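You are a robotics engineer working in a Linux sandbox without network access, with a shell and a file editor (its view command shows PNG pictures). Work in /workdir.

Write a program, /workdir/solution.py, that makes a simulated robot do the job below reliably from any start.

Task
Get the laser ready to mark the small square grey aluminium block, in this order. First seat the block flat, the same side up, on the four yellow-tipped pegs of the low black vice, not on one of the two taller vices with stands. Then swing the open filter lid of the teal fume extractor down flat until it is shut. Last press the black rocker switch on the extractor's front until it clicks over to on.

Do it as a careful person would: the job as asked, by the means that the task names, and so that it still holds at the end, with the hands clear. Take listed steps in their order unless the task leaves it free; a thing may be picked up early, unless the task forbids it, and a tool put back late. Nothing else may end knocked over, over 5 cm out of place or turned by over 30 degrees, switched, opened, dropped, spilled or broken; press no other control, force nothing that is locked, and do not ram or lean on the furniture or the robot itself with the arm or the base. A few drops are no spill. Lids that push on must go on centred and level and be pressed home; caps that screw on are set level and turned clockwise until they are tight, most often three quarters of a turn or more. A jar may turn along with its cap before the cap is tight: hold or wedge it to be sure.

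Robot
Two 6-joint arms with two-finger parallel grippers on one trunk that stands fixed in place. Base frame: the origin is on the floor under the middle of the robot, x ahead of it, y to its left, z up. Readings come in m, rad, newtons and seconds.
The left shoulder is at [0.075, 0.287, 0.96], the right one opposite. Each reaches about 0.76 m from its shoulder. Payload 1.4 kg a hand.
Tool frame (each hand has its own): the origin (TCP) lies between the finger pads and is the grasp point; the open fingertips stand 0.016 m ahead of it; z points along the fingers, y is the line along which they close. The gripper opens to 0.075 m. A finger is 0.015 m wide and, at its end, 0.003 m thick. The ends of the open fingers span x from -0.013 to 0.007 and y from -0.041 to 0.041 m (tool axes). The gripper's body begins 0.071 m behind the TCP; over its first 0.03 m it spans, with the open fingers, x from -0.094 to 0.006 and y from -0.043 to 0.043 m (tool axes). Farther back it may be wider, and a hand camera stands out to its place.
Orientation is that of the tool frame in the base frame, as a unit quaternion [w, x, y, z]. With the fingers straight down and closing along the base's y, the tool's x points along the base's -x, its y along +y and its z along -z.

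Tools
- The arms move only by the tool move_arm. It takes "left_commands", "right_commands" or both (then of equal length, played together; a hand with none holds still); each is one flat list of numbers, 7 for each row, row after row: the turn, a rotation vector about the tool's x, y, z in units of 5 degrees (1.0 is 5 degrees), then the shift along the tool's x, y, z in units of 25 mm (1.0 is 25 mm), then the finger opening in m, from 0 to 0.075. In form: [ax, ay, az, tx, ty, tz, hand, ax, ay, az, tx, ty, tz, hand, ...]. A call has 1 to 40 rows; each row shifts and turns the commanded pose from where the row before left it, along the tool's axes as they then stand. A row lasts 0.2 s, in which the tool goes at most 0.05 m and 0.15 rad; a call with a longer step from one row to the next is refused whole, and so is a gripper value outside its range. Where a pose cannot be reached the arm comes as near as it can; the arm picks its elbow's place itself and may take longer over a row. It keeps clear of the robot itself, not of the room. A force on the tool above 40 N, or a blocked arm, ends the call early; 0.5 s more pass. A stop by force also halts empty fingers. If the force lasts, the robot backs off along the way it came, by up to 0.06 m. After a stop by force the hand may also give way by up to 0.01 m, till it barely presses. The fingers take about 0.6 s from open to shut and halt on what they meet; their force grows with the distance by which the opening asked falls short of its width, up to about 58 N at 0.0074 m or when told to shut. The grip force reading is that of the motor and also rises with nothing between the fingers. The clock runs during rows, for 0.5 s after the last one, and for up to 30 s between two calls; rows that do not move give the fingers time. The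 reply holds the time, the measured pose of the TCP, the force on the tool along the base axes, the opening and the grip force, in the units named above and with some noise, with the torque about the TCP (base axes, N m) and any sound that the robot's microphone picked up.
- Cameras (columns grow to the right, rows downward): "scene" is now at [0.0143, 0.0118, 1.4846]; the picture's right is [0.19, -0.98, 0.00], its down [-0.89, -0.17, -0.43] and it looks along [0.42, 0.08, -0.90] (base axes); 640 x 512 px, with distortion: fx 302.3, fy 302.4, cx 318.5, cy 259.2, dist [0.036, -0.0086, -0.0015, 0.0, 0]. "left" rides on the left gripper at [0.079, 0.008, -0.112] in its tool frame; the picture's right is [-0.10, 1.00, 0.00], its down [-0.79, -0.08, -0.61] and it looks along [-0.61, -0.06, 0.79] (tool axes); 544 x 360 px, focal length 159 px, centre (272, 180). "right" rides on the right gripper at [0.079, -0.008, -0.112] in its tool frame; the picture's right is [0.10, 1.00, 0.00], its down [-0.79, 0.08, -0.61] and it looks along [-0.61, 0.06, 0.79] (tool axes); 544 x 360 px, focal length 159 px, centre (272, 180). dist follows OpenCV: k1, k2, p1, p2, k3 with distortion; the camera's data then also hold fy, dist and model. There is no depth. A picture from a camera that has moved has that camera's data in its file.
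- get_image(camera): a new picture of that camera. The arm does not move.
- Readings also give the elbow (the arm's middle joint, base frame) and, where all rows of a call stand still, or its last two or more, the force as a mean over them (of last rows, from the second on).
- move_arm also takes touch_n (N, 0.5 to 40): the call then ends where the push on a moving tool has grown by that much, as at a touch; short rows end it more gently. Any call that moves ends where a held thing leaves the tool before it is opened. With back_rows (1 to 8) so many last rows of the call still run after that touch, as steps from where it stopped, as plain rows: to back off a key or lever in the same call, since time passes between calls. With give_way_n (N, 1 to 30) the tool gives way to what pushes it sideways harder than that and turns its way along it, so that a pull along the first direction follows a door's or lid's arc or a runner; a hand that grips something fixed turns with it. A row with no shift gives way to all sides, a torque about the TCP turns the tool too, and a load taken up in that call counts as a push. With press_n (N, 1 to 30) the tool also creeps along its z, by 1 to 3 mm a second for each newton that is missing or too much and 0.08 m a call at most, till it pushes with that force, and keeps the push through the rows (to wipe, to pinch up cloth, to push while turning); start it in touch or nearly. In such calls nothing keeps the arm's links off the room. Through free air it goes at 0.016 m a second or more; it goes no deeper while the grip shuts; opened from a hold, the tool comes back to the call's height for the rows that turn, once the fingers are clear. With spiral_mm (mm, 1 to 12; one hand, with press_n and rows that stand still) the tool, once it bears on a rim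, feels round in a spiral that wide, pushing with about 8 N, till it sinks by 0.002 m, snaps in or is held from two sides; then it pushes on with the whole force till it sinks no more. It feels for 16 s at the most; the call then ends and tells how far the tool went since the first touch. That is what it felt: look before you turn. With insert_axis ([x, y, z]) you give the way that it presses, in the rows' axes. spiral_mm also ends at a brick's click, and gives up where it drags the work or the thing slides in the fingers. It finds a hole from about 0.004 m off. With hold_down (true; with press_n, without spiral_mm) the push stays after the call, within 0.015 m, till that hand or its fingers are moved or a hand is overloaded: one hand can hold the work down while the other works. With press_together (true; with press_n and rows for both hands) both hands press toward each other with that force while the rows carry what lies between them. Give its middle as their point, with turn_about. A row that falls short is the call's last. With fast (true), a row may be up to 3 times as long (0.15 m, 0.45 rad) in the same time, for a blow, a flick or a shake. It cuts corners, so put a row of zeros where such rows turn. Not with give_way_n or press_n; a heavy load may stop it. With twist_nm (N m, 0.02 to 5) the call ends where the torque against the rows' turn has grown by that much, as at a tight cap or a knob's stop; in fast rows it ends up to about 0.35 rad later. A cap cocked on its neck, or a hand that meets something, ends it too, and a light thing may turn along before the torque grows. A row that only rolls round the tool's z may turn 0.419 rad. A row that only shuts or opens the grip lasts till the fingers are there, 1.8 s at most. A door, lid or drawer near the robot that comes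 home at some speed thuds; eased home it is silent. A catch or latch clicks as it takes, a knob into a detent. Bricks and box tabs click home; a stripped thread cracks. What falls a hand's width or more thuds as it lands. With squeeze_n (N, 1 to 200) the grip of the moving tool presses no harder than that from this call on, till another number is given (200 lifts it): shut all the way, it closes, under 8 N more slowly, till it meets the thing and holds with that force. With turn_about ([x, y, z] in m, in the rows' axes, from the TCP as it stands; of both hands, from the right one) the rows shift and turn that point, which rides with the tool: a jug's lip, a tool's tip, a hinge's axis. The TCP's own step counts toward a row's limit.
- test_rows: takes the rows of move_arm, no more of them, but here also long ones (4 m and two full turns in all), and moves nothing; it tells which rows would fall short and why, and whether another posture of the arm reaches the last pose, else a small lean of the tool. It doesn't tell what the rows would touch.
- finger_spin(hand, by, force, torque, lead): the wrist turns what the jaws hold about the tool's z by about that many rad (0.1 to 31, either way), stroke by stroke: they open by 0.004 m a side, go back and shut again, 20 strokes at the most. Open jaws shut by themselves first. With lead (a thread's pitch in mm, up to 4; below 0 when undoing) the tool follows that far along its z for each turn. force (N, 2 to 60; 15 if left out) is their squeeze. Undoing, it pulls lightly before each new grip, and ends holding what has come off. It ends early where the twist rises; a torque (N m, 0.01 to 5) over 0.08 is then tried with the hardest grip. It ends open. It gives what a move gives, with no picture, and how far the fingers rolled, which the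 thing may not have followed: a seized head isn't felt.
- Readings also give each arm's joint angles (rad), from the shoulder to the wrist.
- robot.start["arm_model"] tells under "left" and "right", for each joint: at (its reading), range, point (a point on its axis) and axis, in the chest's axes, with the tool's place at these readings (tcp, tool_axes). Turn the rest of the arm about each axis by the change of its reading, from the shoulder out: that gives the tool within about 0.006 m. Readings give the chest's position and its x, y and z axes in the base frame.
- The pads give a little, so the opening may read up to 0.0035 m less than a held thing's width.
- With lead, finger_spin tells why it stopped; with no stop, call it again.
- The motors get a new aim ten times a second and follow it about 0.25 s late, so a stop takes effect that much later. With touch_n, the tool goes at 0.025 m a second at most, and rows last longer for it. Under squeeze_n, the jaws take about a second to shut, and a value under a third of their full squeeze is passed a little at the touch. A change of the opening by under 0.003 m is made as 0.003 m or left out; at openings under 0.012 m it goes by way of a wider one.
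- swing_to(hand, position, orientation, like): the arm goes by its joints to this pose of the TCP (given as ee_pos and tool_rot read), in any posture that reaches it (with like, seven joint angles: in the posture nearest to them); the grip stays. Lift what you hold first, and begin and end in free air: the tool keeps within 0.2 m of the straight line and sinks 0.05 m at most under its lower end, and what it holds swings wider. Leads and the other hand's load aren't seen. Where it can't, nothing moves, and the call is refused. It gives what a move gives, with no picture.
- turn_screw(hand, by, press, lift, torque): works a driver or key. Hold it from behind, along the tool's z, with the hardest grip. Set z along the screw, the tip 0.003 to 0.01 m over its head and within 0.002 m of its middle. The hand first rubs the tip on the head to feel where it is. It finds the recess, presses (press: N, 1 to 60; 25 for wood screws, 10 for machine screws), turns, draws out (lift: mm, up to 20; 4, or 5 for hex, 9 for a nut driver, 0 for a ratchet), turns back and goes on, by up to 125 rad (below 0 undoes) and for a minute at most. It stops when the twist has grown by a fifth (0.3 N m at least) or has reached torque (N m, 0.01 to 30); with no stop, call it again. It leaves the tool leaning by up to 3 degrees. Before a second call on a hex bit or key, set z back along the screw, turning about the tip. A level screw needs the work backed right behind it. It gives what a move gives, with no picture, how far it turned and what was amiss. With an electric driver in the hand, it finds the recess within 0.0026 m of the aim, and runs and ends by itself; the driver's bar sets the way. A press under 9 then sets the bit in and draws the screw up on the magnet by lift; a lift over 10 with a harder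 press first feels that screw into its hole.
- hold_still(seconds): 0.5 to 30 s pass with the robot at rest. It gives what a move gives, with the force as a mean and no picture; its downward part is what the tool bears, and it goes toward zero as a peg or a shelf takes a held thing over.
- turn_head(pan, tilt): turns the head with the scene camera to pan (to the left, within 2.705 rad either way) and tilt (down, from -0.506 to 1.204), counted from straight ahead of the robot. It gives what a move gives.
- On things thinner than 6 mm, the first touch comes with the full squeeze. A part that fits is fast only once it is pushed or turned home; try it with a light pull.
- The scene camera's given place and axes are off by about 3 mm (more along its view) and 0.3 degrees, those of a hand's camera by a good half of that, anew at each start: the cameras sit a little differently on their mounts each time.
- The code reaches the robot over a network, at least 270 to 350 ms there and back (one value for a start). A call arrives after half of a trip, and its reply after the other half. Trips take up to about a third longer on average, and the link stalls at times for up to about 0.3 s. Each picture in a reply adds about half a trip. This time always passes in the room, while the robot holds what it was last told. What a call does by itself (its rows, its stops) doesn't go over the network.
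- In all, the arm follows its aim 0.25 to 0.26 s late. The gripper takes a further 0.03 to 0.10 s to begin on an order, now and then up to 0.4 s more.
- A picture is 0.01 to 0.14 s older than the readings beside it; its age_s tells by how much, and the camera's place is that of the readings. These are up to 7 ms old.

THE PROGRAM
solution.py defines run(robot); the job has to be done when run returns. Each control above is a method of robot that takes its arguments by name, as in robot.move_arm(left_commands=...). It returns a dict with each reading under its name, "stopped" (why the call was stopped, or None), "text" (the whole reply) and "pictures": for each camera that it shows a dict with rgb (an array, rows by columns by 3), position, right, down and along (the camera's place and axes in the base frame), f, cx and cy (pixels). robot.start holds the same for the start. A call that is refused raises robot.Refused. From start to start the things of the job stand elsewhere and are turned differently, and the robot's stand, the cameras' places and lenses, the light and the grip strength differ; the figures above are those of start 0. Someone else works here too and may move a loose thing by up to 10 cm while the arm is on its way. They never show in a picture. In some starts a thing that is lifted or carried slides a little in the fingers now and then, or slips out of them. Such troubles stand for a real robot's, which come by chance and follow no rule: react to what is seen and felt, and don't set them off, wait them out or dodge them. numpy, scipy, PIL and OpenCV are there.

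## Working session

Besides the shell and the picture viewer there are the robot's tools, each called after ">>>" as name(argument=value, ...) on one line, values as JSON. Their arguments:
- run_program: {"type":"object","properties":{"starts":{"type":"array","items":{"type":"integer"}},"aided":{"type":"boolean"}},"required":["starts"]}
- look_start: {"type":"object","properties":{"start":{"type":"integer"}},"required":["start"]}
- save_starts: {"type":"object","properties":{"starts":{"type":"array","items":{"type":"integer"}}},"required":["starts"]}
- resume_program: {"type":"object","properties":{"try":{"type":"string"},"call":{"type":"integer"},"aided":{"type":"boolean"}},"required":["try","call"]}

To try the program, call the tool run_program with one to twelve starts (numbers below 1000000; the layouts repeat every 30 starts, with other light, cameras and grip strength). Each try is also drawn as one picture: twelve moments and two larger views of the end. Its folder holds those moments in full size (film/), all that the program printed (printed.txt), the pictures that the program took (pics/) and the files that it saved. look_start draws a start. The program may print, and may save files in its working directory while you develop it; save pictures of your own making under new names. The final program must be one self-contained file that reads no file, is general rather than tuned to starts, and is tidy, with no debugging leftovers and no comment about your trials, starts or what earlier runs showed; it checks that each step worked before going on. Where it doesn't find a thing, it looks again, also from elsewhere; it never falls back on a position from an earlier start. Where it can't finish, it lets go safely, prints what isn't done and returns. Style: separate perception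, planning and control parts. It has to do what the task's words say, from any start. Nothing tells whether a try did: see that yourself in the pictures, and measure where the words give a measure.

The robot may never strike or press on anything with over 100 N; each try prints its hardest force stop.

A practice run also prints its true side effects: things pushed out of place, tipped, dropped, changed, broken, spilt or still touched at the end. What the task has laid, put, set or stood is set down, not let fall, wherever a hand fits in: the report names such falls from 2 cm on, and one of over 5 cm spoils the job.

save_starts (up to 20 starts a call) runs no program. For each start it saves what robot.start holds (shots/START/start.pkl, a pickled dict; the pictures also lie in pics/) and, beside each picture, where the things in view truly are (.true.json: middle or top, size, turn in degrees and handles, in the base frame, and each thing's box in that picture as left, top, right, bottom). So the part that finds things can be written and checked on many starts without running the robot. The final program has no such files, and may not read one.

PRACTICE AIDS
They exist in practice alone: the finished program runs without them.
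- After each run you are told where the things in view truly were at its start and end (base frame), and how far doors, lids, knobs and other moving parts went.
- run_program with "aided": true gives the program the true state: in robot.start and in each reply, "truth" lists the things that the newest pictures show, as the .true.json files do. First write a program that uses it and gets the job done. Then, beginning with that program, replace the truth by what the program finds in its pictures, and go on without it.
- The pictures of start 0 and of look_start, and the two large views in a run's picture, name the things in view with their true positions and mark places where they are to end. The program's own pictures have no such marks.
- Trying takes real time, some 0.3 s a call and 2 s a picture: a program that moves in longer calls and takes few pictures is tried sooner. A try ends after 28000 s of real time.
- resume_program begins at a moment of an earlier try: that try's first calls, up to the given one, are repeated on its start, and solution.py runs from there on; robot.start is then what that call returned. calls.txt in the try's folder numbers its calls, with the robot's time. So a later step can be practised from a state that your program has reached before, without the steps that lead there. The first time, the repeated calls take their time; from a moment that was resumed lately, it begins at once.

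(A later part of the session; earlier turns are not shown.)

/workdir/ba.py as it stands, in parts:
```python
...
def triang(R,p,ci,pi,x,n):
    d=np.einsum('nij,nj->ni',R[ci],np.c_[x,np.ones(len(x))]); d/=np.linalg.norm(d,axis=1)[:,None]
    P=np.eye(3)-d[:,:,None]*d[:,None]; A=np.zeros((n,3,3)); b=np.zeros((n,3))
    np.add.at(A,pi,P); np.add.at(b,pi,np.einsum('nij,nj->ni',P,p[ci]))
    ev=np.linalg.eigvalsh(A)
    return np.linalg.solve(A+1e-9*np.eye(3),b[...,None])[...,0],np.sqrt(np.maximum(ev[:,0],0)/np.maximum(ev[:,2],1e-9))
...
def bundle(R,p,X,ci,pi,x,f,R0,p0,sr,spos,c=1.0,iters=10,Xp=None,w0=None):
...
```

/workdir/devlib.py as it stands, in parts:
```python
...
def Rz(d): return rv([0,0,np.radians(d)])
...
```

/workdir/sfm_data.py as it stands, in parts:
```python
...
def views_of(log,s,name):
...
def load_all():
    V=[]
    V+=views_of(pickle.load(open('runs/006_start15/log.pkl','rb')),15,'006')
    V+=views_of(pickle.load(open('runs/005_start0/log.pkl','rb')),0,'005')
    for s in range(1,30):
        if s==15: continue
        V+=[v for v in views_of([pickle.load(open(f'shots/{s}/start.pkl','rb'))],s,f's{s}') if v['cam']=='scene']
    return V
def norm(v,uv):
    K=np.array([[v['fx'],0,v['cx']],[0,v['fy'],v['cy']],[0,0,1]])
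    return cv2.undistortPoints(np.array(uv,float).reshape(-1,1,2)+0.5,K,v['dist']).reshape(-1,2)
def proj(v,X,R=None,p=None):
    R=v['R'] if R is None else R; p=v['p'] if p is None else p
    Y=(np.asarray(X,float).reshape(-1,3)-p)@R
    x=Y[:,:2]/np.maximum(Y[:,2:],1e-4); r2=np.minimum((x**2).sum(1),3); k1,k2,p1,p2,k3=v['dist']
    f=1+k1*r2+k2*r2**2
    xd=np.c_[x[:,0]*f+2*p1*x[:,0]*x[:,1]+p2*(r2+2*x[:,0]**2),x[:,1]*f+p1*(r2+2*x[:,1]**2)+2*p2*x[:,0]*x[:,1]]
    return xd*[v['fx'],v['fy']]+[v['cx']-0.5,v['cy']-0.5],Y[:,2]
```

```bash
cd /workdir; cat > viz.py <<'E'
from sfm_data import *
def load_posed():
    V=load_all(); R,p,*_=pickle.load(open('/workdir/sfm.pkl','rb'))
    if os.path.exists('/workdir/sfm_align.pkl'):
        s,A,t=pickle.load(open('/workdir/sfm_align.pkl','rb')); R=A@R; p=s*p@A.T+t
    for v,a,b in zip(V,R,p): v['R0'],v['p0']=v['R'],v['p']; v['R'],v['p']=a,b
    return V
def box_edges(c,size,yaw=0,R=None):
    R=Rz(yaw) if R is None else R
    P=np.array([[x,y,z] for x in(-1,1) for y in(-1,1) for z in(-1,1)])*np.array(size)/2@R.T+c
    return [(P[i],P[j]) for i in range(8) for j in range(i+1,8) if bin(i^j).count('1')==1]
def aabb(lo,hi): lo=np.array(lo);hi=np.array(hi); return box_edges((lo+hi)/2,hi-lo)
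def circle(c,r,n=24):
    P=[np.array(c)+r*np.array([np.cos(a),np.sin(a),0]) for a in np.linspace(0,2*np.pi,n+1)]; return list(zip(P[:-1],P[1:]))
def draw(v,edges,s=3,centre=None,size=(160,160),gamma=0.7,pts=(),grid=False,flip=True):
    H,W=v['rgb'].shape[:2]
    if centre is None: x0,y0,size=0,0,(W,H)
    else:
        c=proj(v,centre)[0][0] if len(centre)==3 else centre; x0=int(c[0]-size[0]/2); y0=int(c[1]-size[1]/2)
    sg=-1 if(v['cam']!='scene' and flip) else 1
    ox=(size[0]*s-1)/2-sg*s*(x0+(size[0]-1)/2); oy=(size[1]*s-1)/2-sg*s*(y0+(size[1]-1)/2)
    im=cv2.warpAffine((255*(v['rgb'][...,::-1]/255.)**gamma).astype(np.uint8),np.array([[sg*s,0,ox],[0,sg*s,oy]],float),(int(size[0]*s),int(size[1]*s)),flags=cv2.INTER_CUBIC)
    T=lambda u:np.clip(u*sg*s+[ox,oy],-1e4,1e4)
    for e in edges:
        col=e[2] if len(e)>2 else (255,0,255)
        u,z=proj(v,np.linspace(e[0],e[1],12)); u=(T(u)*16).astype(int)
        for k in range(11):
            if z[k]>0.02 and z[k+1]>0.02: cv2.line(im,tuple(u[k]),tuple(u[k+1]),col,1,cv2.LINE_AA,4)
    for P in pts:
        u,z=proj(v,P[:3])
        if z[0]>0.02: cv2.circle(im,tuple((T(u[0])*16).astype(int)),32,(0,0,255),-1,cv2.LINE_AA,4)
    if grid:
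        for x in range(-(-x0//grid)*grid,x0+size[0],grid):
            X=int(T(np.array([x,0]))[0]); cv2.line(im,(X,0),(X,8),(0,255,255)); cv2.putText(im,str(x),(X-12,20),0,0.38,(0,255,255))
            for y in range(-(-y0//grid)*grid,y0+size[1],grid): cv2.drawMarker(im,tuple(T(np.array([x,y])).astype(int)),(0,255,255),cv2.MARKER_CROSS,5)
        for y in range(-(-y0//grid)*grid,y0+size[1],grid):
            Y=int(T(np.array([0,y]))[1]); cv2.putText(im,str(y),(2,Y+4),0,0.38,(0,255,255))
    cv2.putText(im,v['id'],(4,im.shape[0]-6),0,0.5,(0,255,0)); return im
def sheet(ims,n,fn='/workdir/v/m.png'):
    H=max(i.shape[0] for i in ims);W=max(i.shape[1] for i in ims)
    out=np.zeros((H*((len(ims)+n-1)//n),W*n,3),np.uint8)
    for k,i in enumerate(ims): out[k//n*H:k//n*H+i.shape[0],k%n*W:k%n*W+i.shape[1]]=i
    cv2.imwrite(fn,out)
def tri(V,obs):
    A=np.zeros((3,3));b=np.zeros(3)
    for i,u in obs.items():
        v=V[i]; d=v['R']@np.r_[norm(v,u)[0],1]; d/=np.linalg.norm(d); P=(np.eye(3)-np.outer(d,d))*(0.15 if v['cam']=='scene' else 1); A+=P; b+=P@v['p']
    X=np.linalg.solve(A,b); return X,[round(float(np.linalg.norm(proj(V[i],X)[0][0]-u)),1) for i,u in obs.items()]
E
python3 -c "
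from viz import *
V=load_posed()
E=box_edges([0.36,0.374,0.76],[.04,.04,.02],23)+box_edges([0.492,0.156,0.7795],[.308,.211,.009])
for x in(-.016,.016):
  for y in(-.016,.016): E+=circle([0.42+x,0.224+y,0.838],0.006)
sheet([draw(V[i],E,3,[0.39,0.3,0.79],(210,160)) for i in(12,15,20,21,27,11)],3)
"
```

```text
(no output)
```

View /workdir/v/m.png

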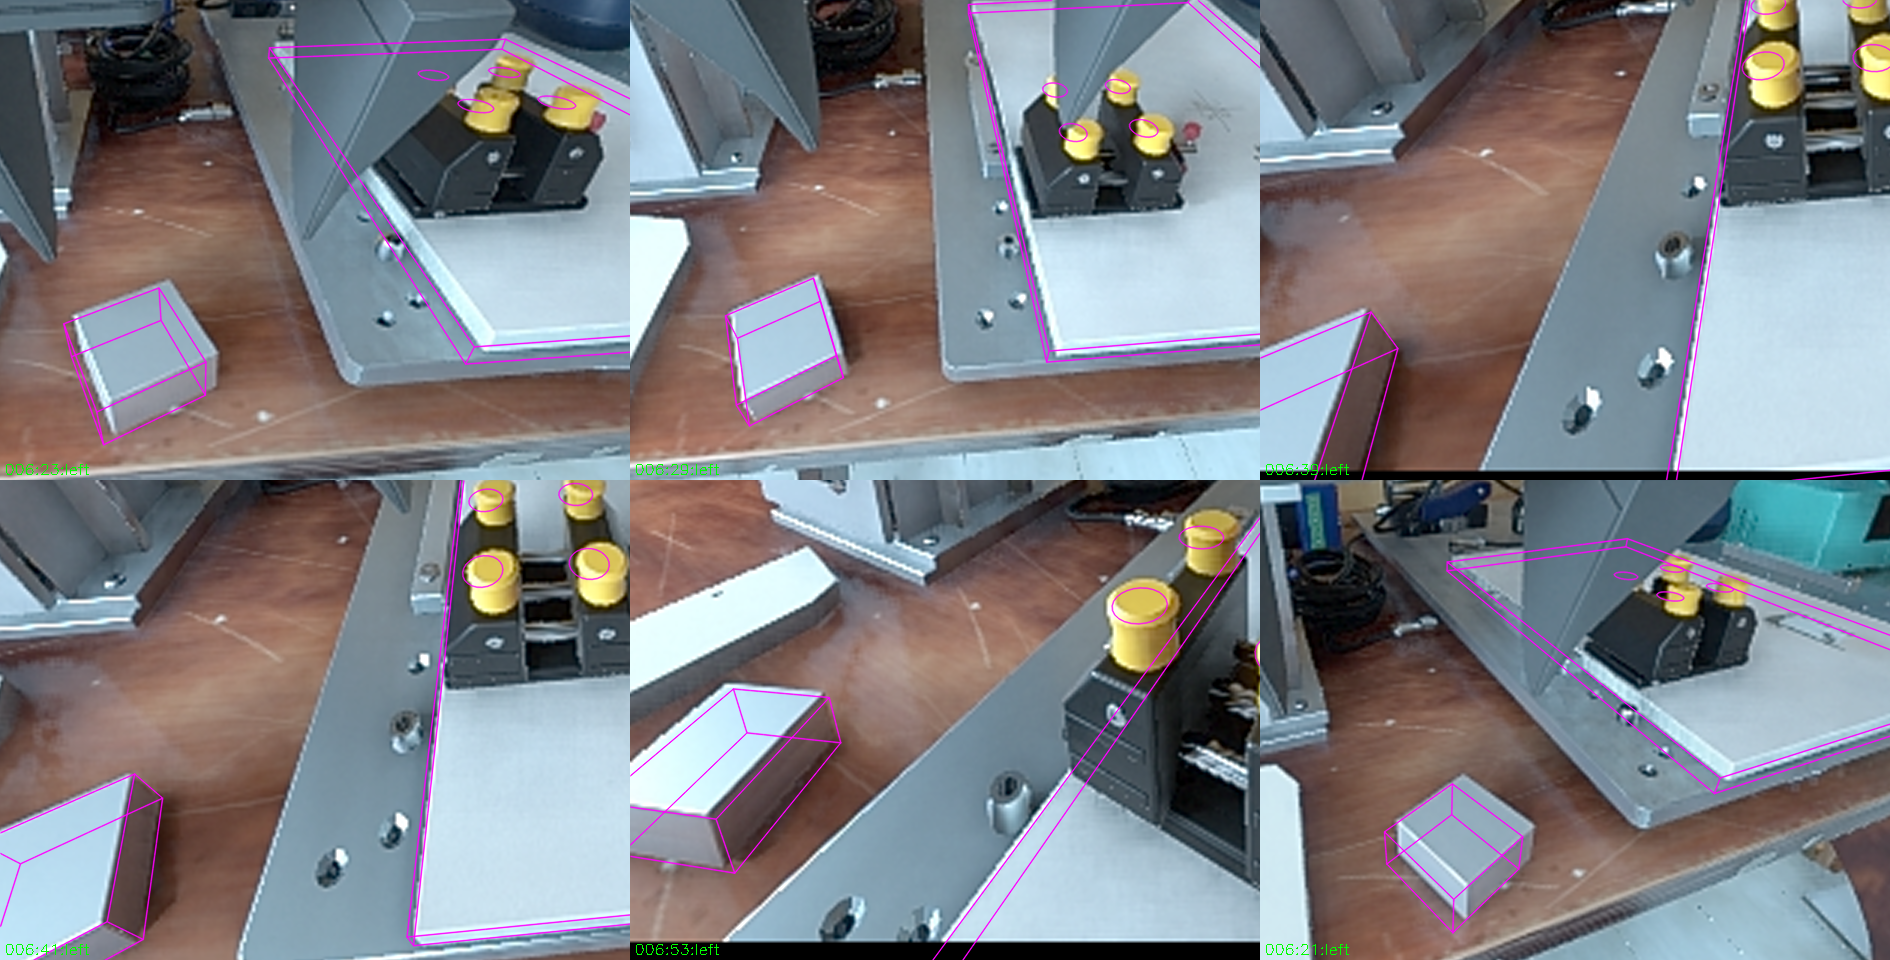

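```bash
cd /workdir; python3 -c "
from viz import *
V=load_posed()
for i,v in enumerate(V):
  if v['cam']=='scene' and (i<8 or v['start'] in(14,28,12,18,9)): print(i,v['id'],v['p'],end=';')
sheet([draw(V[7],[],1.75,grid=50),draw(V[18],[],1.75,grid=50),draw(V[58+0],[],1.75,grid=50),draw(V[33],[],1.75,grid=50)],2)
sheet([draw(V[57],[],3,(320,170),(600,340),grid=50)],1,'v/a.png')
"
```

```text
0 006:0:scene [0.0162 0.0607 1.4874];3 006:4:scene [0.0281 0.0476 1.499 ];4 006:6:scene [0.0293 0.0783 1.5106];5 006:8:scene [0.0287 0.0166 1.5099];6 006:10:scene [0.042  0.0477 1.5266];86 s9:0:scene [-0.0158  0.0615  1.4976];89 s12:0:scene [-0.0334 -0.0485  1.4825];91 s14:0:scene [ 0.0444 -0.0645  1.5045];94 s18:0:scene [0.0792 0.0442 1.4996];104 s28:0:scene [-0.0018  0.002   1.5068];
```

View /workdir/v/m.png

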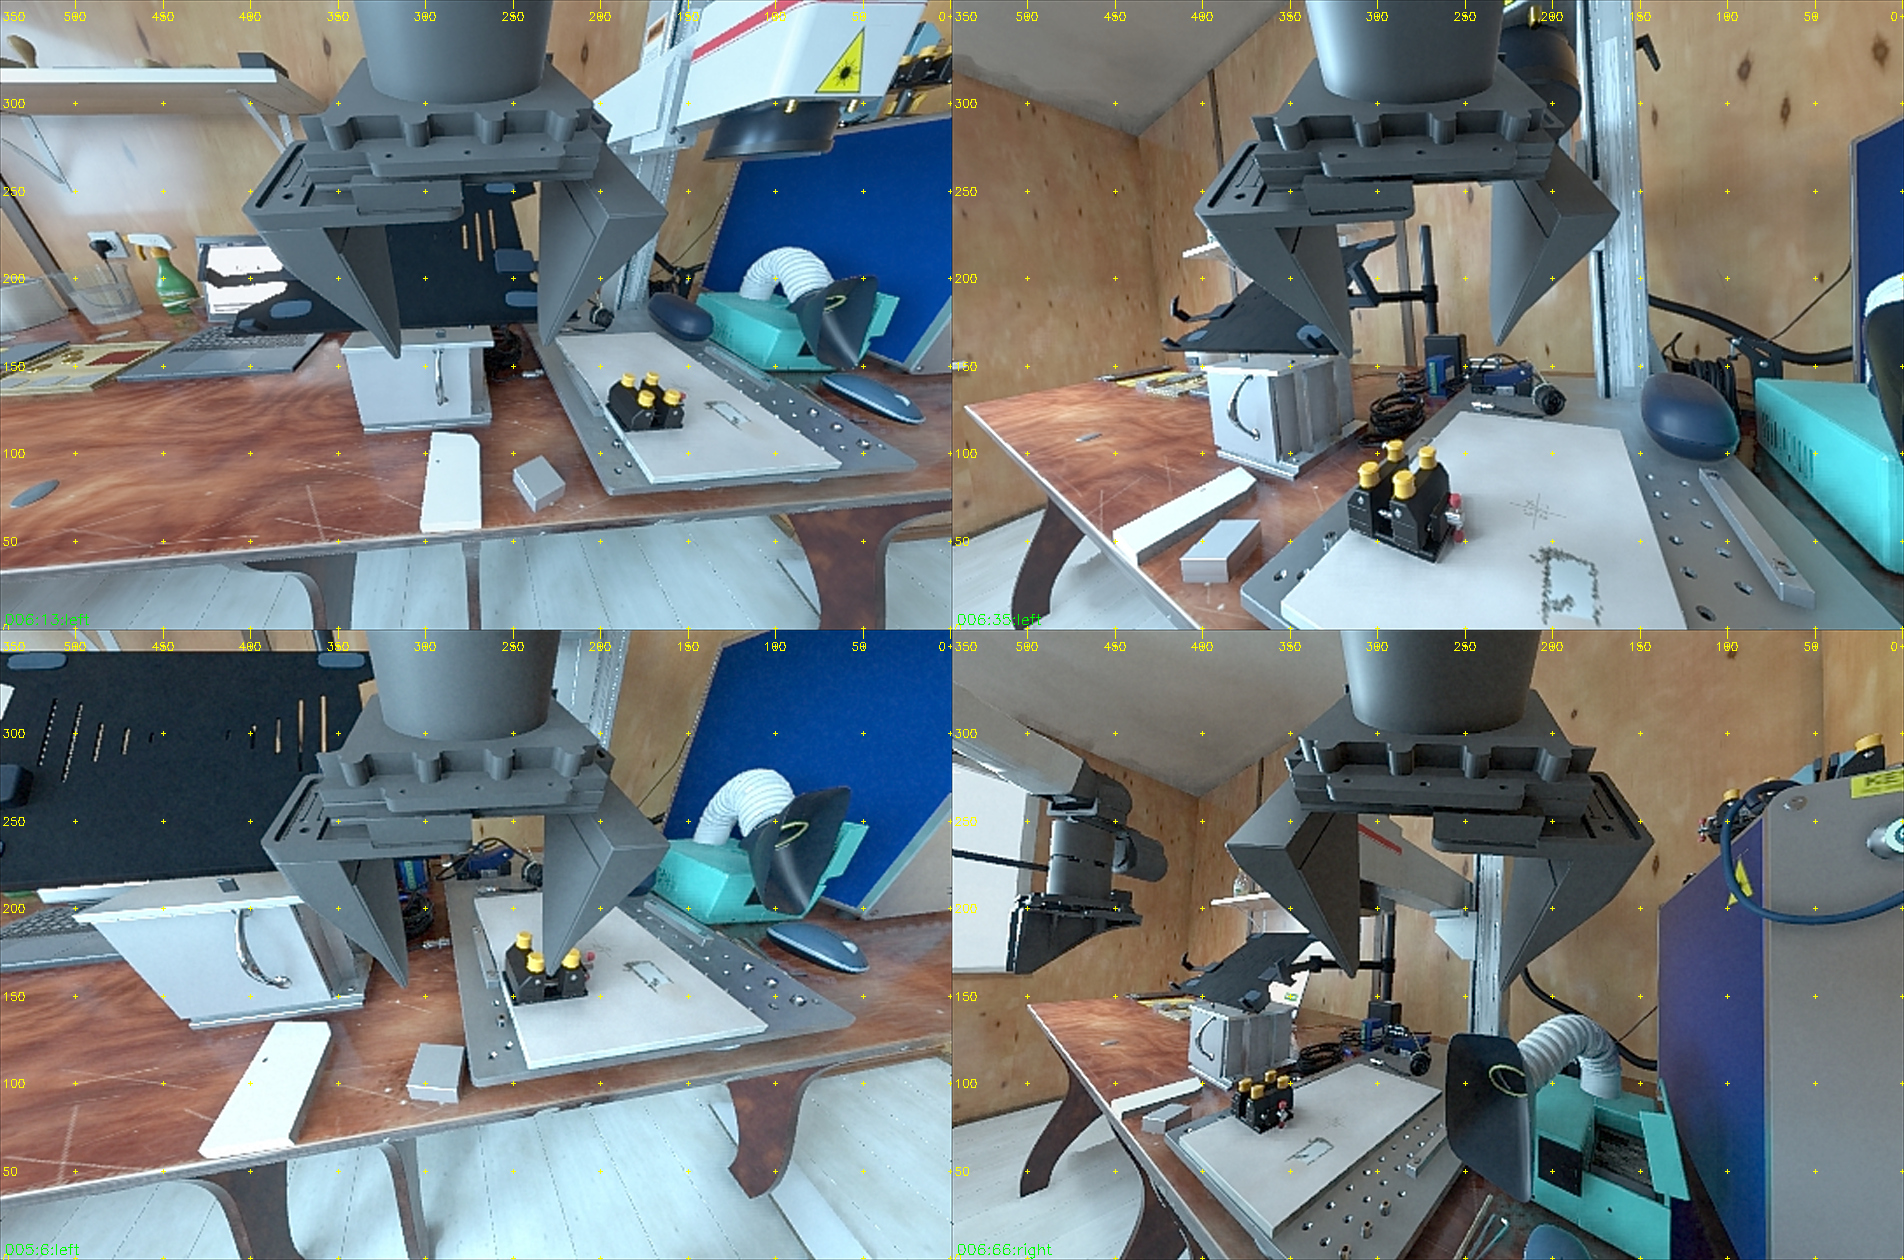

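View /workdir/v/a.png

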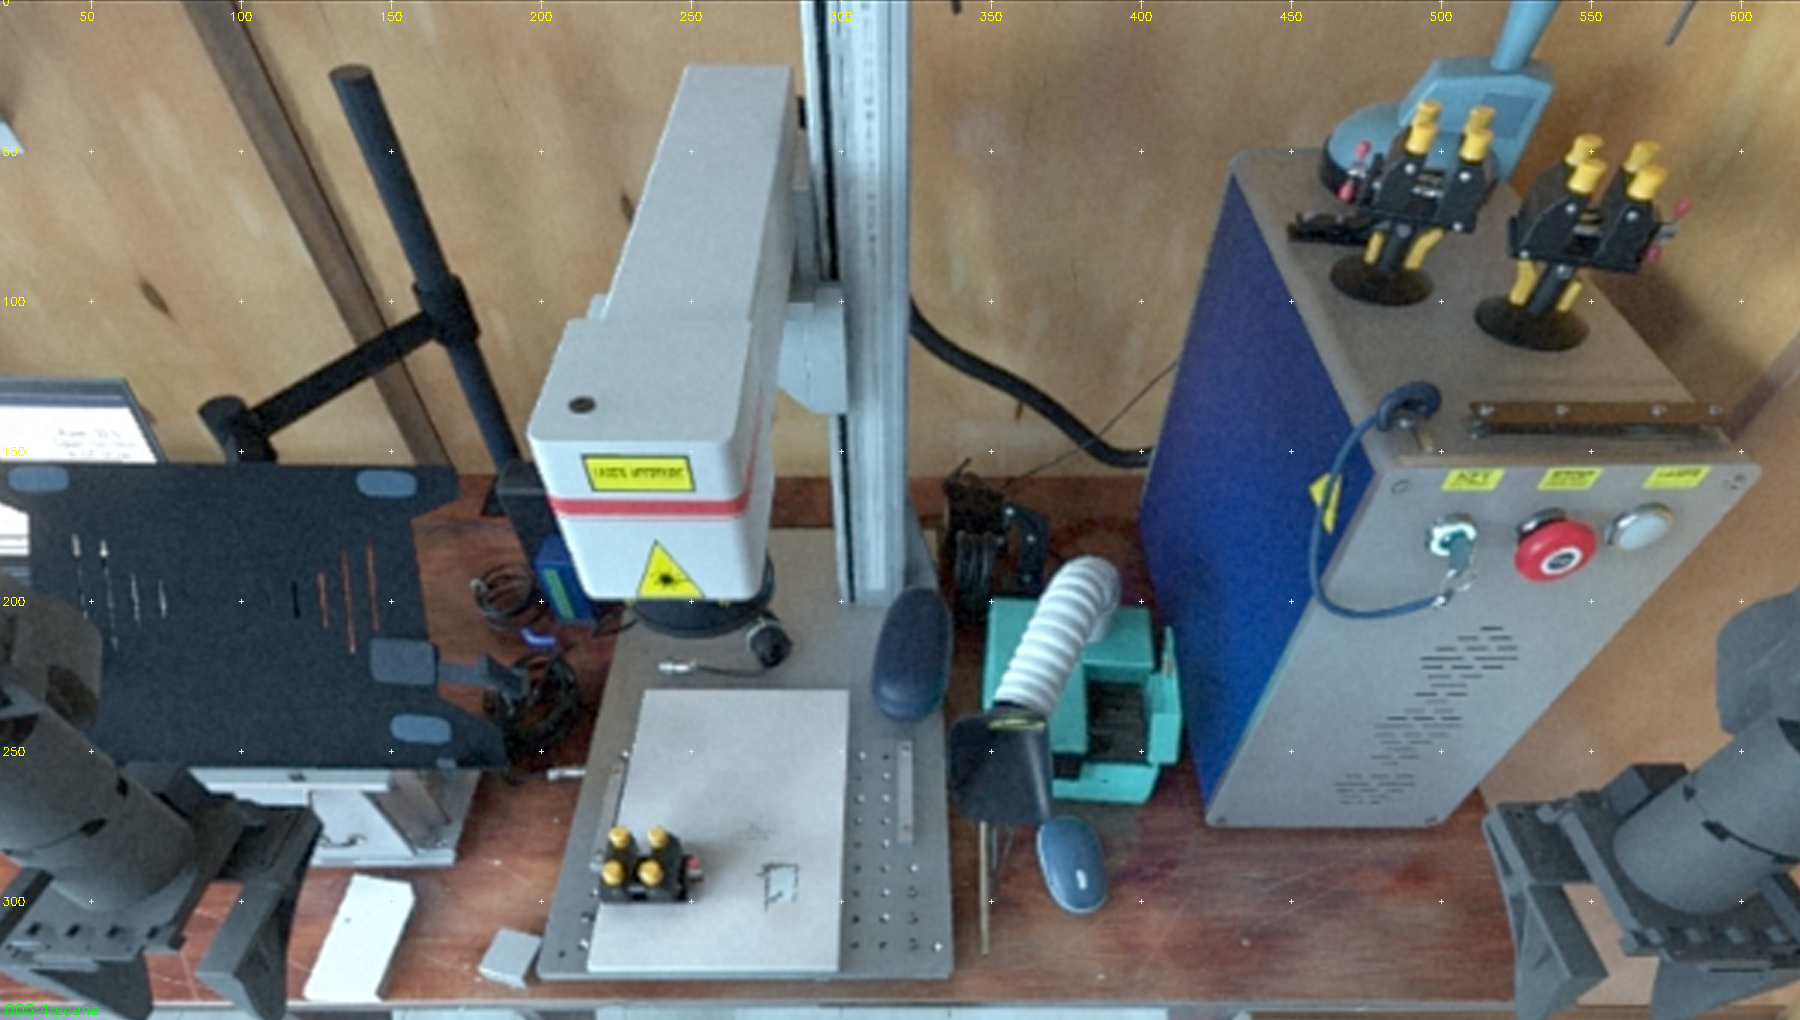

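```bash
cd /workdir; cat > t1.py <<'E'
from viz import *
V=load_posed()
S=lambda X,Y:(X/3+20-1/3,Y/3-1/3)
Hd=lambda X,Y:(543-(X%952)/1.75,359-(Y%630)/1.75)
def onp(i,u,ax,val):
    v=V[i]; d=v['R']@np.r_[norm(v,u)[0],1]; return v['p']+d*(val-v['p'][ax])/d[ax]
X,e=tri(V,{57:S(657,541),7:Hd(862,27)}); print('apex',X,e)
for u in [(587,597),(760,597),(530,440),(738,440)]: print('head',onp(57,S(*u),0,X[0]))
print('box',onp(57,S(1207,826),2,0.762))
for u in [(1207,826),(1372,465),(1455,826),(1760,465)]: print('box',onp(57,S(*u),0,0.492))
print('box back',onp(57,S(1232,158),2,1.155))
print('tray',tri(V,{57:S(505,767),18:Hd(1340,355)}),tri(V,{57:S(420,728),7:Hd(521,299)}),tri(V,{57:S(385,483),58:Hd(340,661)}),tri(V,{57:S(402,662),7:Hd(513,260)}))
for u in [(538,978),(952,978)]: print('plate',onp(57,S(*u),2,0.775))
print('edge',onp(57,S(700,1000),2,0.75))
print('hood',tri(V,{33:Hd(1455,1036),58:Hd(790,796)}),tri(V,{33:Hd(1518,1042),58:Hd(848,789)}),tri(V,{33:Hd(1530,1198),58:Hd(806,915)}),tri(V,{33:Hd(1450,1155),58:Hd(757,890)}))
print('strap',tri(V,{57:S(1370,615),33:Hd(1815,918)}),tri(V,{57:S(1313,560),33:Hd(1725,860)}))
E
python3 t1.py
```

```text
apex [0.4183 0.1324 1.1698] [1.2, 0.2]
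head [0.4183 0.1809 1.1267]
head [0.4183 0.0805 1.1273]
head [0.4183 0.1799 1.2291]
head [0.4183 0.0786 1.23  ]
box [ 0.4928 -0.2966  0.762 ]
box [ 0.492  -0.2961  0.7632]
box [ 0.492  -0.281   1.1615]
box [ 0.492  -0.5286  0.7633]
box [ 0.492  -0.5067  1.158 ]
box back [ 0.9314 -0.2918  1.155 ]
tray (array([0.4507, 0.3075, 0.9173]), [1.0, 0.2]) (array([0.4702, 0.3718, 0.9401]), [0.3, 0.0]) (array([0.6026, 0.3816, 1.0655]), [0.6, 0.1]) (array([0.5014, 0.3772, 0.9812]), [0.3, 0.0])
plate [0.3333 0.3018 0.775 ]
plate [ 0.3326 -0.0464  0.775 ]
edge [0.3234 0.1693 0.75  ]
hood (array([ 0.4814, -0.0459,  0.9405]), [1.2, 1.5]) (array([ 0.4843, -0.1151,  0.9449]), [0.3, 0.4]) (array([ 0.4625, -0.1344,  0.8117]), [2.3, 1.3]) (array([ 0.4637, -0.0561,  0.8355]), [8.5, 6.2])
strap (array([ 0.4689, -0.303 ,  1.0638]), [6.1, 2.5]) (array([ 0.4712, -0.2612,  1.1077]), [0.2, 0.0])
```

```bash
cd /workdir; cat > t2.py <<'E'
from viz import *
V=load_posed()
AX=np.array([[0,0,1],[0,1,0],[0,1,0],[0,1,0],[0,0,-1],[1,0,0]],float)
PT=np.array([[0,0,0],[.02,0,0],[.02,0,.264],[.265,0,.324],[.339,0,.324],[.339,0,.324]])
def frames(h,q7):
    q=np.delete(q7,2)-[0,0,np.pi/2,0,np.pi/2,0]; sg=-1 if h=='left' else 1
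    q=q*[sg,1,1,1,sg,sg]; R=np.eye(3); t=np.array([0.06,-0.3*sg,0.96]); out=[]
    for k in range(6):
        Rk=rv(AX[k]*q[k]); t=t+R@(PT[k]-Rk@PT[k]); R=R@Rk; out.append((R,t))
    return out
def cyl(a,b,r):
    a=np.array(a,float);b=np.array(b,float); d=(b-a)/np.linalg.norm(b-a); u=np.cross(d,[0.3,0.5,0.7]); u/=np.linalg.norm(u); w=np.cross(d,u)
    A=[r*(u*np.cos(t)+w*np.sin(t)) for t in np.linspace(0,2*np.pi,13)]
    return [(c+A[i],c+A[i+1]) for c in(a,b) for i in range(12)]+[(a+A[i],b+A[i]) for i in range(0,12,3)]
def robot(v,h):
    F=frames(h,v['q'][h]); E=[]
    def add(k,ed,col): 
        R,t=F[k]; E.extend([(v['W'].T@(R@a+t-v['t']),v['W'].T@(R@b+t-v['t']),col) for a,b in ed])
    add(2,aabb([0.02,-.025,.296],[.24,.025,.352]),(0,255,0))
    add(2,cyl([.265,-.035,.324],[.265,.035,.324],.03),(0,255,255))
    add(3,cyl([.339,0,.3635],[.339,0,.415],.03),(255,0,255))
    add(4,cyl([.31,0,.324],[.42,0,.324],.03),(255,255,0))
    add(5,aabb([.405,-.043,.274],[.435,.043,.374]),(0,0,255))
    add(5,box_edges([.5053-.112,0,.28-.079],[.03,.03,.03]),(0,0,255))
    return E
if __name__=='__main__':
    ims=[]
    for i,h in [(33,'left'),(91,'right'),(104,'right'),(104,'left'),(54+0,'left'),(54,'right')]:
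        v=V[i]; R,t=frames(h,v['q'][h])[4]; c=v['W'].T@(R@[.37,0,.31]+t-v['t'])
        if i==33: ims.append(draw(v,robot(v,h),4,c,(150,150),0.6))
        else: ims.append(draw(v,robot(v,h),2.7,c,(222,222),0.6))
    sheet(ims,3)
E
python3 t2.py
```

```text
(no output)
```

View /workdir/v/m.png

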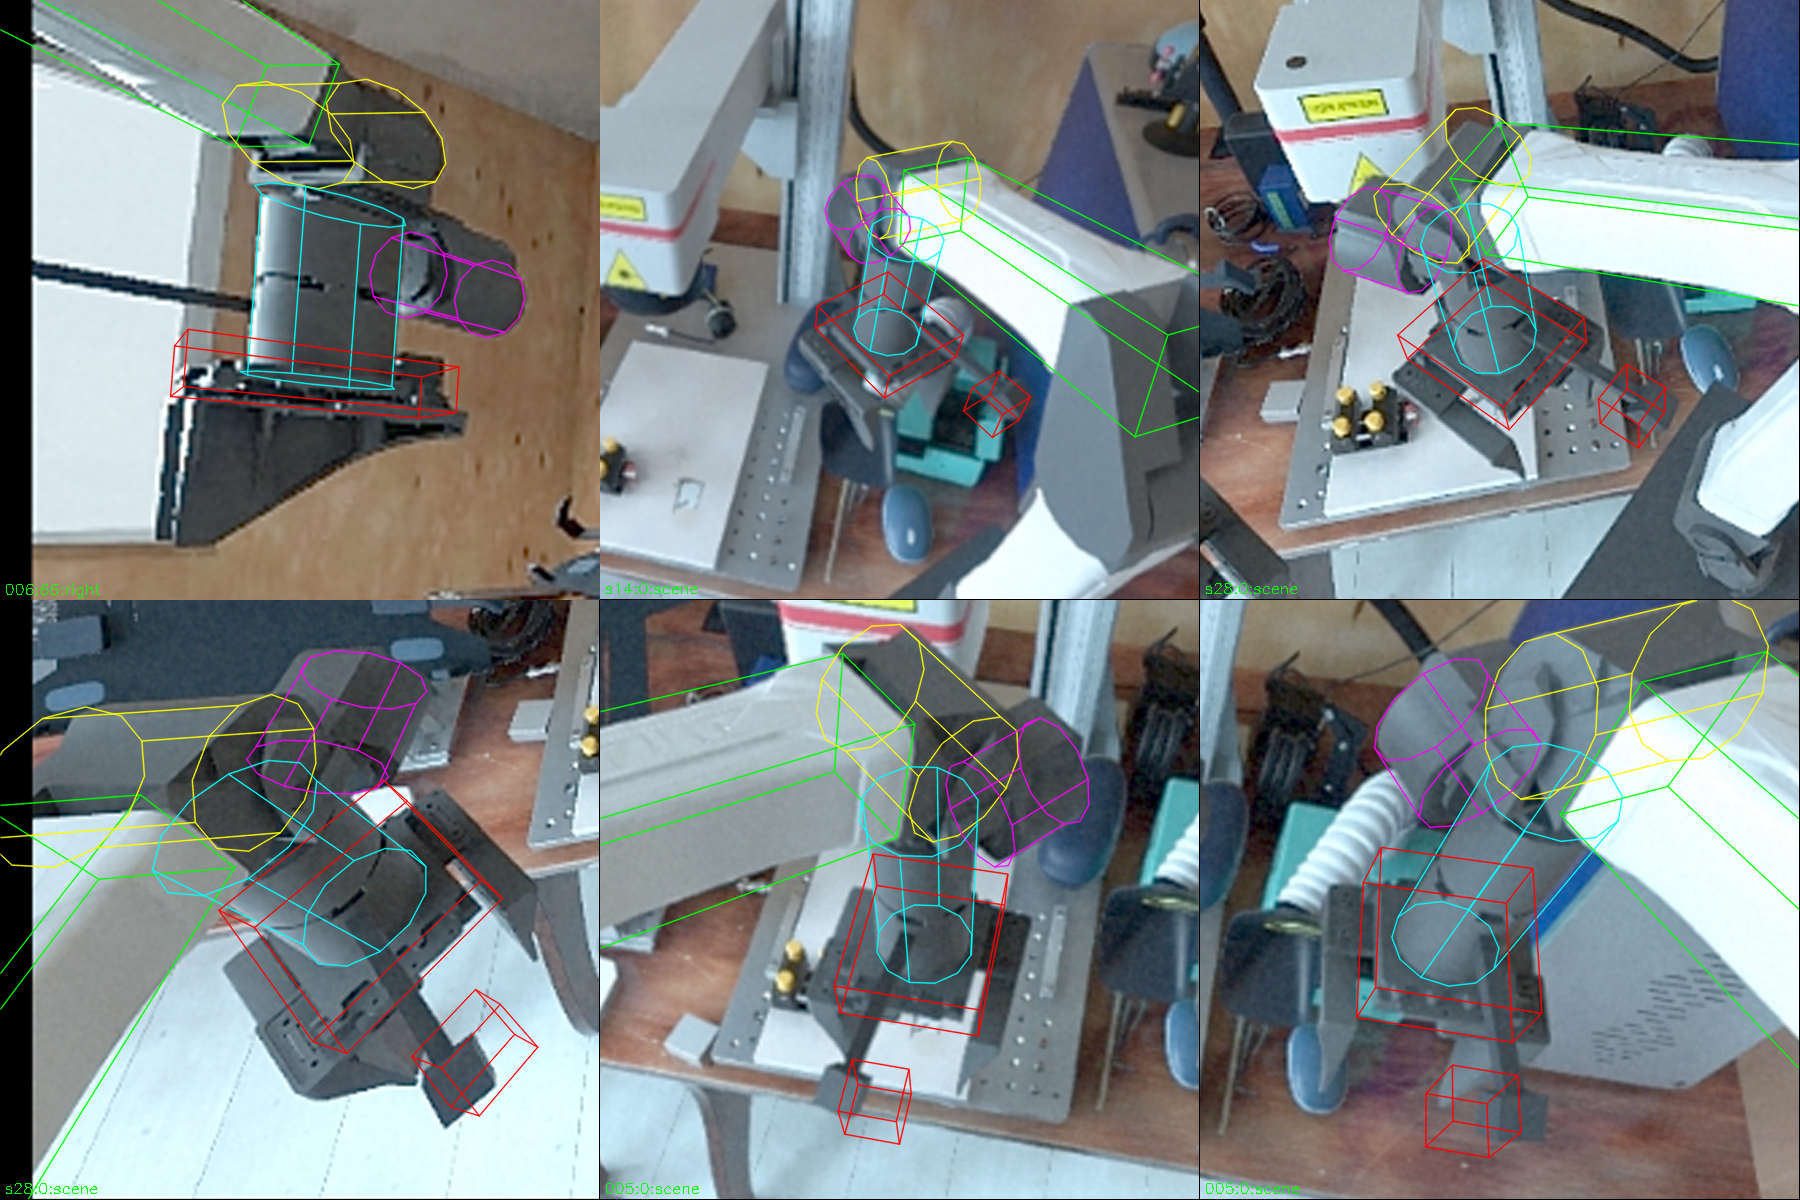

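```bash
cd /workdir; python3 -c "
import pickle
L=pickle.load(open('runs/005_start0/log.pkl','rb'))
seen={}
for r in L:
    for t in r.get('truth',[]): seen.setdefault(t['name'],t)
for k in ['fume extractor','grey used filter','extractor hose','glasses case','aluminium lens locker','laptop tray']: print(seen.get(k))
print(L[5].get('truth') is None, [len(r.get('truth',[])) for r in L])
"
cat > t3.py <<'E'
from viz import *
V=load_posed()
ims=[draw(V[i],[],s,c,(600//s,600//s),0.7,grid=20) for i,s,c in [(41,5,[0.53,-0.2,0.81]),(42,4,[0.56,-0.2,0.81]),(33,6,[0.55,-0.19,0.81]),(47,4,[0.53,-0.19,0.81]),(50,4,[0.53,-0.19,0.80]),(51,4,[0.53,-0.19,0.80])]]
sheet(ims,3)
E
python3 t3.py
```

```text
{'name': 'fume extractor', 'centre': [0.626, -0.172, 0.792], 'size': [0.162, 0.194, 0.085], 'yaw': -95.0, 'tilt': 0, 'foot_top_z': [0.75, 0.835]}
{'name': 'grey used filter', 'centre': [0.583, -0.212, 0.791], 'size': [0.056, 0.094, 0.05], 'yaw': -95.0, 'tilt': 0, 'foot_top_z': [0.766, 0.816]}
{'name': 'extractor hose', 'centre': [0.62, -0.156, 0.902], 'handles': [[0.579, -0.134, 0.916]], 'moves': 'turns', 'axis': [0.0, 0.0, -1.0], 'pivot': [0.688, -0.191, 0.836], 'now': 0.0, 'shut_open': [-25.0, 22.0]}
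{'name': 'glasses case', 'centre': [0.678, -0.016, 0.788], 'size': [0.079, 0.167, 0.027], 'yaw': -98.0, 'tilt': 0, 'foot_top_z': [0.775, 0.802]}
{'name': 'aluminium lens locker', 'centre': [0.523, 0.504, 0.831], 'size': [0.181, 0.155, 0.162], 'yaw': -90.0, 'tilt': 0, 'foot_top_z': [0.75, 0.912]}
{'name': 'laptop tray', 'centre': [0.532, 0.512, 0.985], 'handles': [[0.618, 0.421, 1.073]], 'moves': 'turns', 'axis': [0.0, 1.0, 0.0], 'pivot': [0.556, 0.512, 0.973], 'now': -0.0, 'shut_open': [0.0, 40.0]}
False [16, 16, 16, 16, 16, 16, 16, 16, 16, 16, 16, 16, 16, 16, 16, 16, 16, 16, 16, 16, 16, 16, 16, 16, 16, 16, 16, 16, 16, 16, 16, 16, 16, 16, 16, 16, 16, 16, 16, 16, 16]
```

View /workdir/v/m.png

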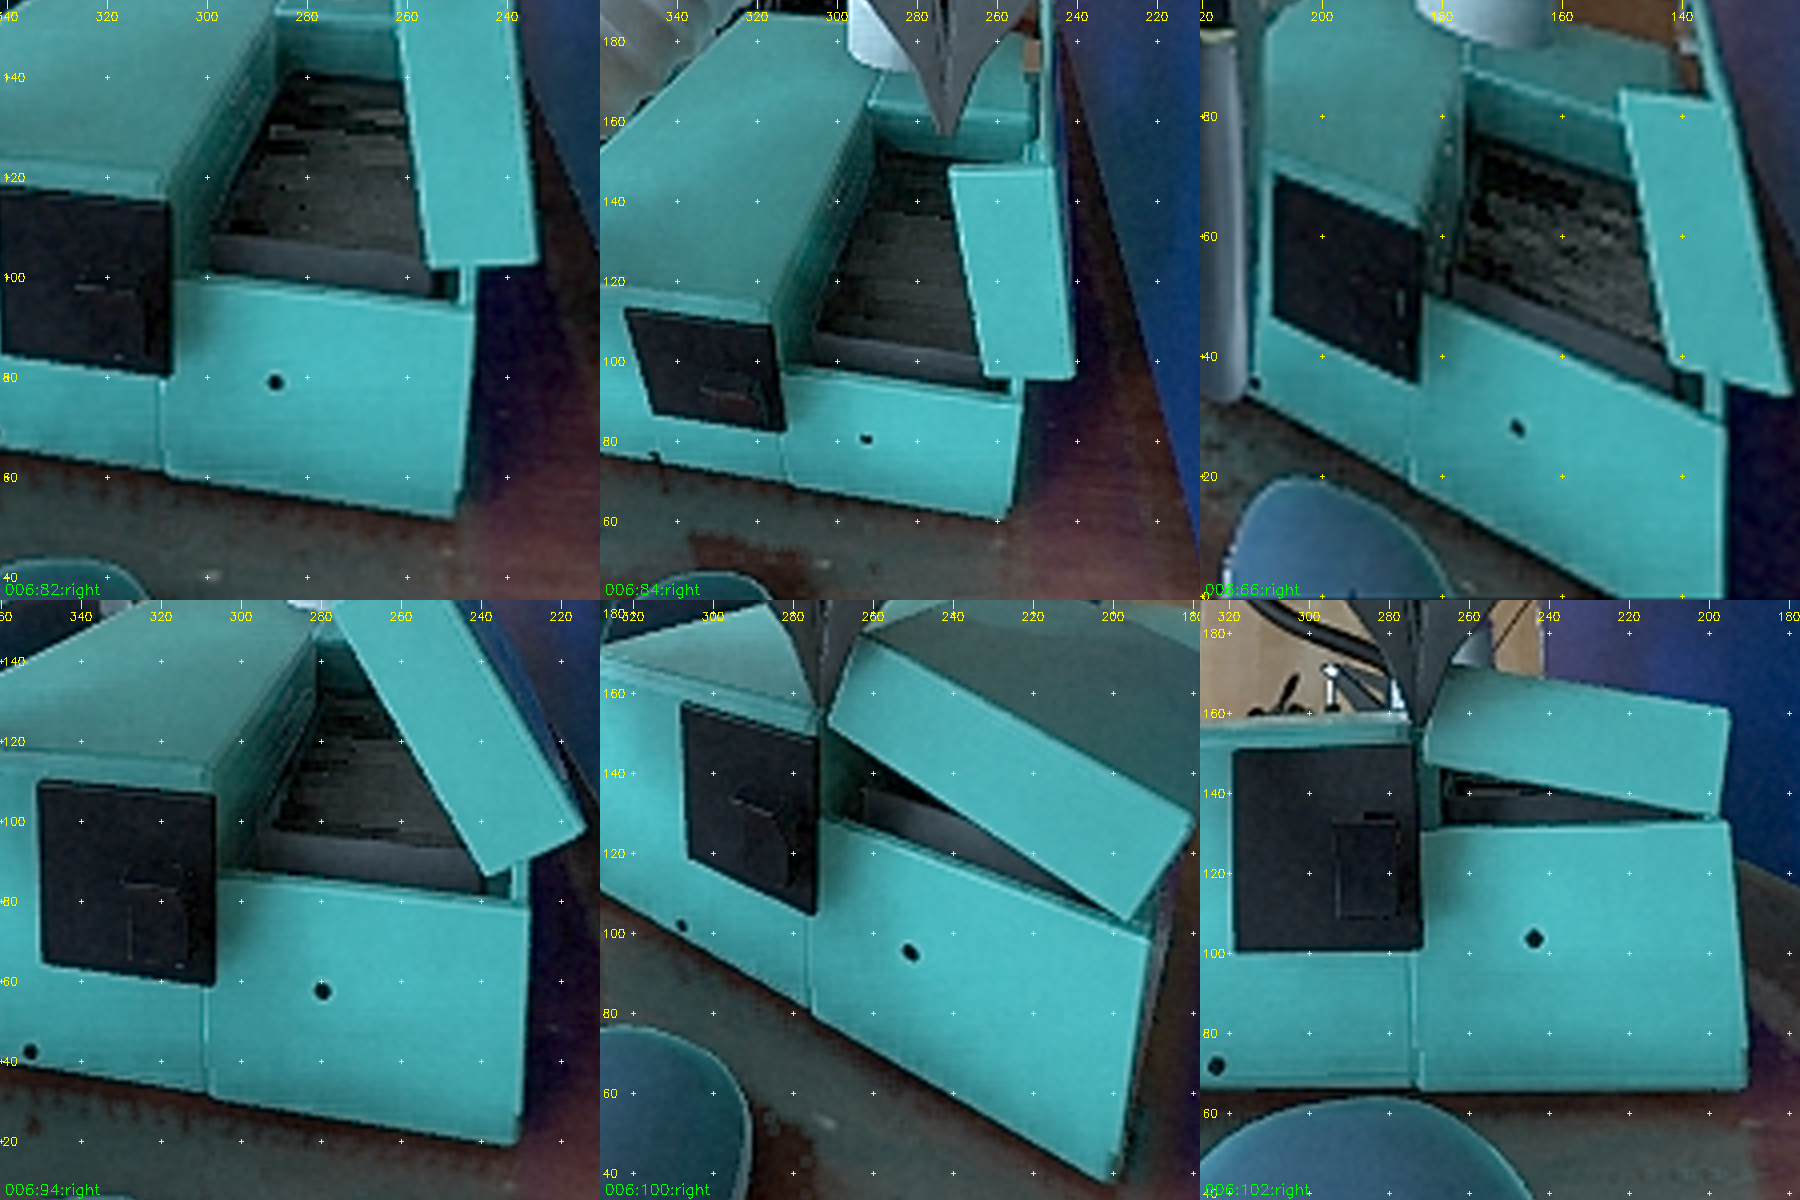

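```bash
cd /workdir; cat > t4.py <<'E'
from ba import *
from viz import *
V=load_posed()
tiles={41:(5,[0.53,-0.2,0.81]),42:(4,[0.56,-0.2,0.81]),33:(6,[0.55,-0.19,0.81]),47:(4,[0.53,-0.19,0.81]),50:(4,[0.53,-0.19,0.80]),51:(4,[0.53,-0.19,0.80])}
def px(i,XY):
    s,c=tiles[i]; n=600//s; c=proj(V[i],c)[0][0]; o=np.array([int(c[0]-n/2),int(c[1]-n/2)])
    return o+(n-1)/2-(np.array(XY)%600-299.5)/s
O={41:dict(P2=(170,202),P3=(172,376),D1=(276,382),C1=(457,517),C2=(473,312),C3=(175,278),LBL=(426,266),LBR=(539,261),S=(165,474),B1=(278,12)),
42:dict(P1=(624,308),P2=(773,324),P3=(786,431),P4=(654,415),D1=(866,439),D2=(655,457),C1=(1008,520),C2=(1023,400),C3=(785,368),LTL=(950,168),LTR=(1052,166),LBR=(1076,378),LBL=(986,377),S=(785,484),B1=(870,103),T=(772,308)),
33:dict(P1=(1274,175),P2=(1423,233),P3=(1421,385),P4=(1265,314),D1=(1517,428),D2=(1255,383),C2=(1726,427),C3=(1424,293),LTL=(1619,90),LTR=(1728,98),LBR=(1793,396),LBL=(1668,362),S=(1413,484),B1=(1466,72)),
47:dict(P1=(38,780),P2=(215,795),P3=(215,987),P4=(42,963),D1=(322,991),D2=(31,1052),C1=(517,1146),C2=(529,905),C3=(218,870),S=(208,1096),T=(214,773),B1=(318,636)),
50:dict(P1=(681,702),P2=(817,738),P3=(815,916),P4=(688,857),D1=(910,952),D2=(682,926),C1=(1116,1184),C2=(1150,938),C3=(820,820),S=(812,1017)),
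51:dict(P1=(1232,746),P2=(1414,744),P3=(1423,948),P4=(1234,952),D1=(1534,939),D2=(1216,1066),C1=(1748,1087),C2=(1729,821),C3=(1423,831),S=(1419,1089))}
names=sorted({n for o in O.values() for n in o}); I=list(O)
ci=np.array([k for k,i in enumerate(I) for n in O[i]]); pi=np.array([names.index(n) for i in I for n in O[i]]); x=np.array([norm(V[i],px(i,u))[0] for i in I for u in O[i].values()])
R=np.array([V[i]['R'] for i in I]); p=np.array([V[i]['p'] for i in I]); f=np.full(6,158.6)
X,_=triang(R,p,ci,pi,x,len(names))
R1,p1,X,e=bundle(R,p,X,ci,pi,x,f,R,p,np.full(6,0.008),np.full(6,0.003),2,60)
E=Rz(-5); o=np.array([0.529,-0.163,0])
for n,a in zip(names,X): print(n,a,(E.T@(a-o)*1000).round(1))
print((p1-p)*1000)
def onE(i,XY,xe):
    k=I.index(i); d=E.T@R1[k]@np.r_[norm(V[i],px(i,XY))[0],1]; c=E.T@(p1[k]-o); return ((c+d*(xe-c[0])/d[0])*1000).round(1)
xe=(E.T@(X[names.index('P3')]-o))[0]
for u in [(1335,824),(1399,823),(1399,916),(1338,918)]: print('rocker',onE(51,u,xe-0.004))
E
python3 t4.py
```

```text
c 2 obs 72 median 0.291 inl 1.0
B1 [ 0.6323 -0.183   0.8405] [104.7 -10.9 840.5]
C1 [ 0.517  -0.2404  0.7644] [ -5.2 -78.1 764.4]
C2 [ 0.5169 -0.2403  0.8191] [ -5.3 -78.  819.1]
C3 [ 0.5232 -0.1734  0.8184] [ -4.9 -10.8 818.4]
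D1 [ 0.5195 -0.197   0.7954] [ -6.5 -34.7 795.4]
D2 [ 0.5269 -0.127   0.7688] [ -5.3  35.7 768.8]
LBL [ 0.5141 -0.2291  0.8316] [ -9.1 -67.1 831.6]
LBR [ 0.5118 -0.2519  0.8359] [ -9.3 -90.1 835.9]
LTL [ 0.5153 -0.2179  0.8957] [ -8.9 -55.9 895.7]
LTR [ 0.505  -0.2381  0.9049] [-17.3 -76.9 904.9]
P1 [ 0.5242 -0.1315  0.8379] [ -7.5  31.  837.9]
P2 [ 0.5218 -0.1725  0.8378] [ -6.4 -10.1 837.8]
P3 [ 0.5211 -0.173   0.7938] [ -7.  -10.6 793.8]
P4 [ 0.5251 -0.1313  0.7932] [ -6.7  31.3 793.2]
S [ 0.5232 -0.171   0.764 ] [ -5.1  -8.5 764. ]
T [ 0.5232 -0.1722  0.8419] [ -5.   -9.6 841.9]
[[-2.0117  0.3948  0.6286]
 [-0.2431  1.0751 -0.0771]
 [-0.0911 -0.4246  0.2304]
 [ 0.5388  0.5082 -2.6833]
 [-0.2643 -1.4866  0.8507]
 [ 2.0714 -0.0668  1.0507]]
rocker [-11.    7.4 821.2]
rocker [-11.   -6.5 821.2]
rocker [-11.   -6.  801.9]
rocker [-11.    7.1 801.7]
```

```bash
cd /workdir; cat > t5.py <<'E'
from viz import *
V=load_posed()
# median image over the starts
for h in('left','right'):
    A=np.array([pickle.load(open(f'shots/{s}/start.pkl','rb'))['pictures'][h]['rgb'] for s in range(30)])
    G=[cv2.cvtColor(a,cv2.COLOR_RGB2GRAY).astype(np.float32) for a in A]
    def gm(g):
        g=cv2.GaussianBlur(np.log(g+8),(0,0),0.8); return np.hypot(cv2.Sobel(g,5,1,0),cv2.Sobel(g,5,0,1))
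    ref=gm(G[15])[225:310,190:355]; out=[]
    for s,g in enumerate(G):
        r=cv2.matchTemplate(gm(g)[217:318,182:363],ref,cv2.TM_CCOEFF_NORMED); r=cv2.resize(r,None,fx=10,fy=10,interpolation=cv2.INTER_CUBIC); _,m,_,l=cv2.minMaxLoc(r)
        st=pickle.load(open(f'shots/{s}/start.pkl','rb')); v=[v for v in views_of([st],s,'') if v['cam']==h][0]; tp,tR=v['tool'][h]
        u=proj(v,tp+tR@[0,0,-0.071])[0][0]
        out.append([l[0]/10-8.45,l[1]/10-8.45,*u])
    out=np.array(out); print(h,'seen shift sd',out[:,:2].std(0),'given sd',out[:,2:].std(0),'corr',np.corrcoef(out[:,0],out[:,2])[0,1],np.corrcoef(out[:,1],out[:,3])[0,1], 'diff sd',(out[:,:2]-out[:,2:]).std(0))
ims=[]
for i,h in[(21,'left'),(40,'right'),(42,'right')]:
    v=dict(V[i]); v['R'],v['p']=v['R0'],v['p0']; tp,tR=v['tool'][h]; o=v['op'][h]/2; E=[]
    for sg in(-1,1):
        tip=[[x,sg*(o+y),0.016] for x,y in[(-.013,0),(.007,0),(.007,.003),(-.013,.003)]]; base=[[x,sg*(o+y),-0.06] for x,y in[(-.066,0),(.007,0),(.007,.025),(-.066,.025)]]
        P=[tp+tR@p for p in tip+base]; E+=[(P[k],P[(k+1)%4]) for k in range(4)]+[(P[4+k],P[4+(k+1)%4]) for k in range(4)]+[(P[k],P[k+4]) for k in range(4)]
    E+=box_edges(tp+tR@[-.044,0,-.086],[.1,.086,.03],R=tR)
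    ims.append(draw(v,E,3,(272,240),(290,240),0.6,grid=50))
sheet(ims,2)
E
python3 t5.py
```

```text
left seen shift sd [1.7394 2.2488] given sd [1.068  0.6567] corr 0.34064030344832186 -0.18671911015547019 diff sd [1.7031 2.4576]
right seen shift sd [2.3238 2.4242] given sd [0.9038 0.7384] corr -0.001111600377769174 -0.08163968866094097 diff sd [2.4943 2.5912]
```

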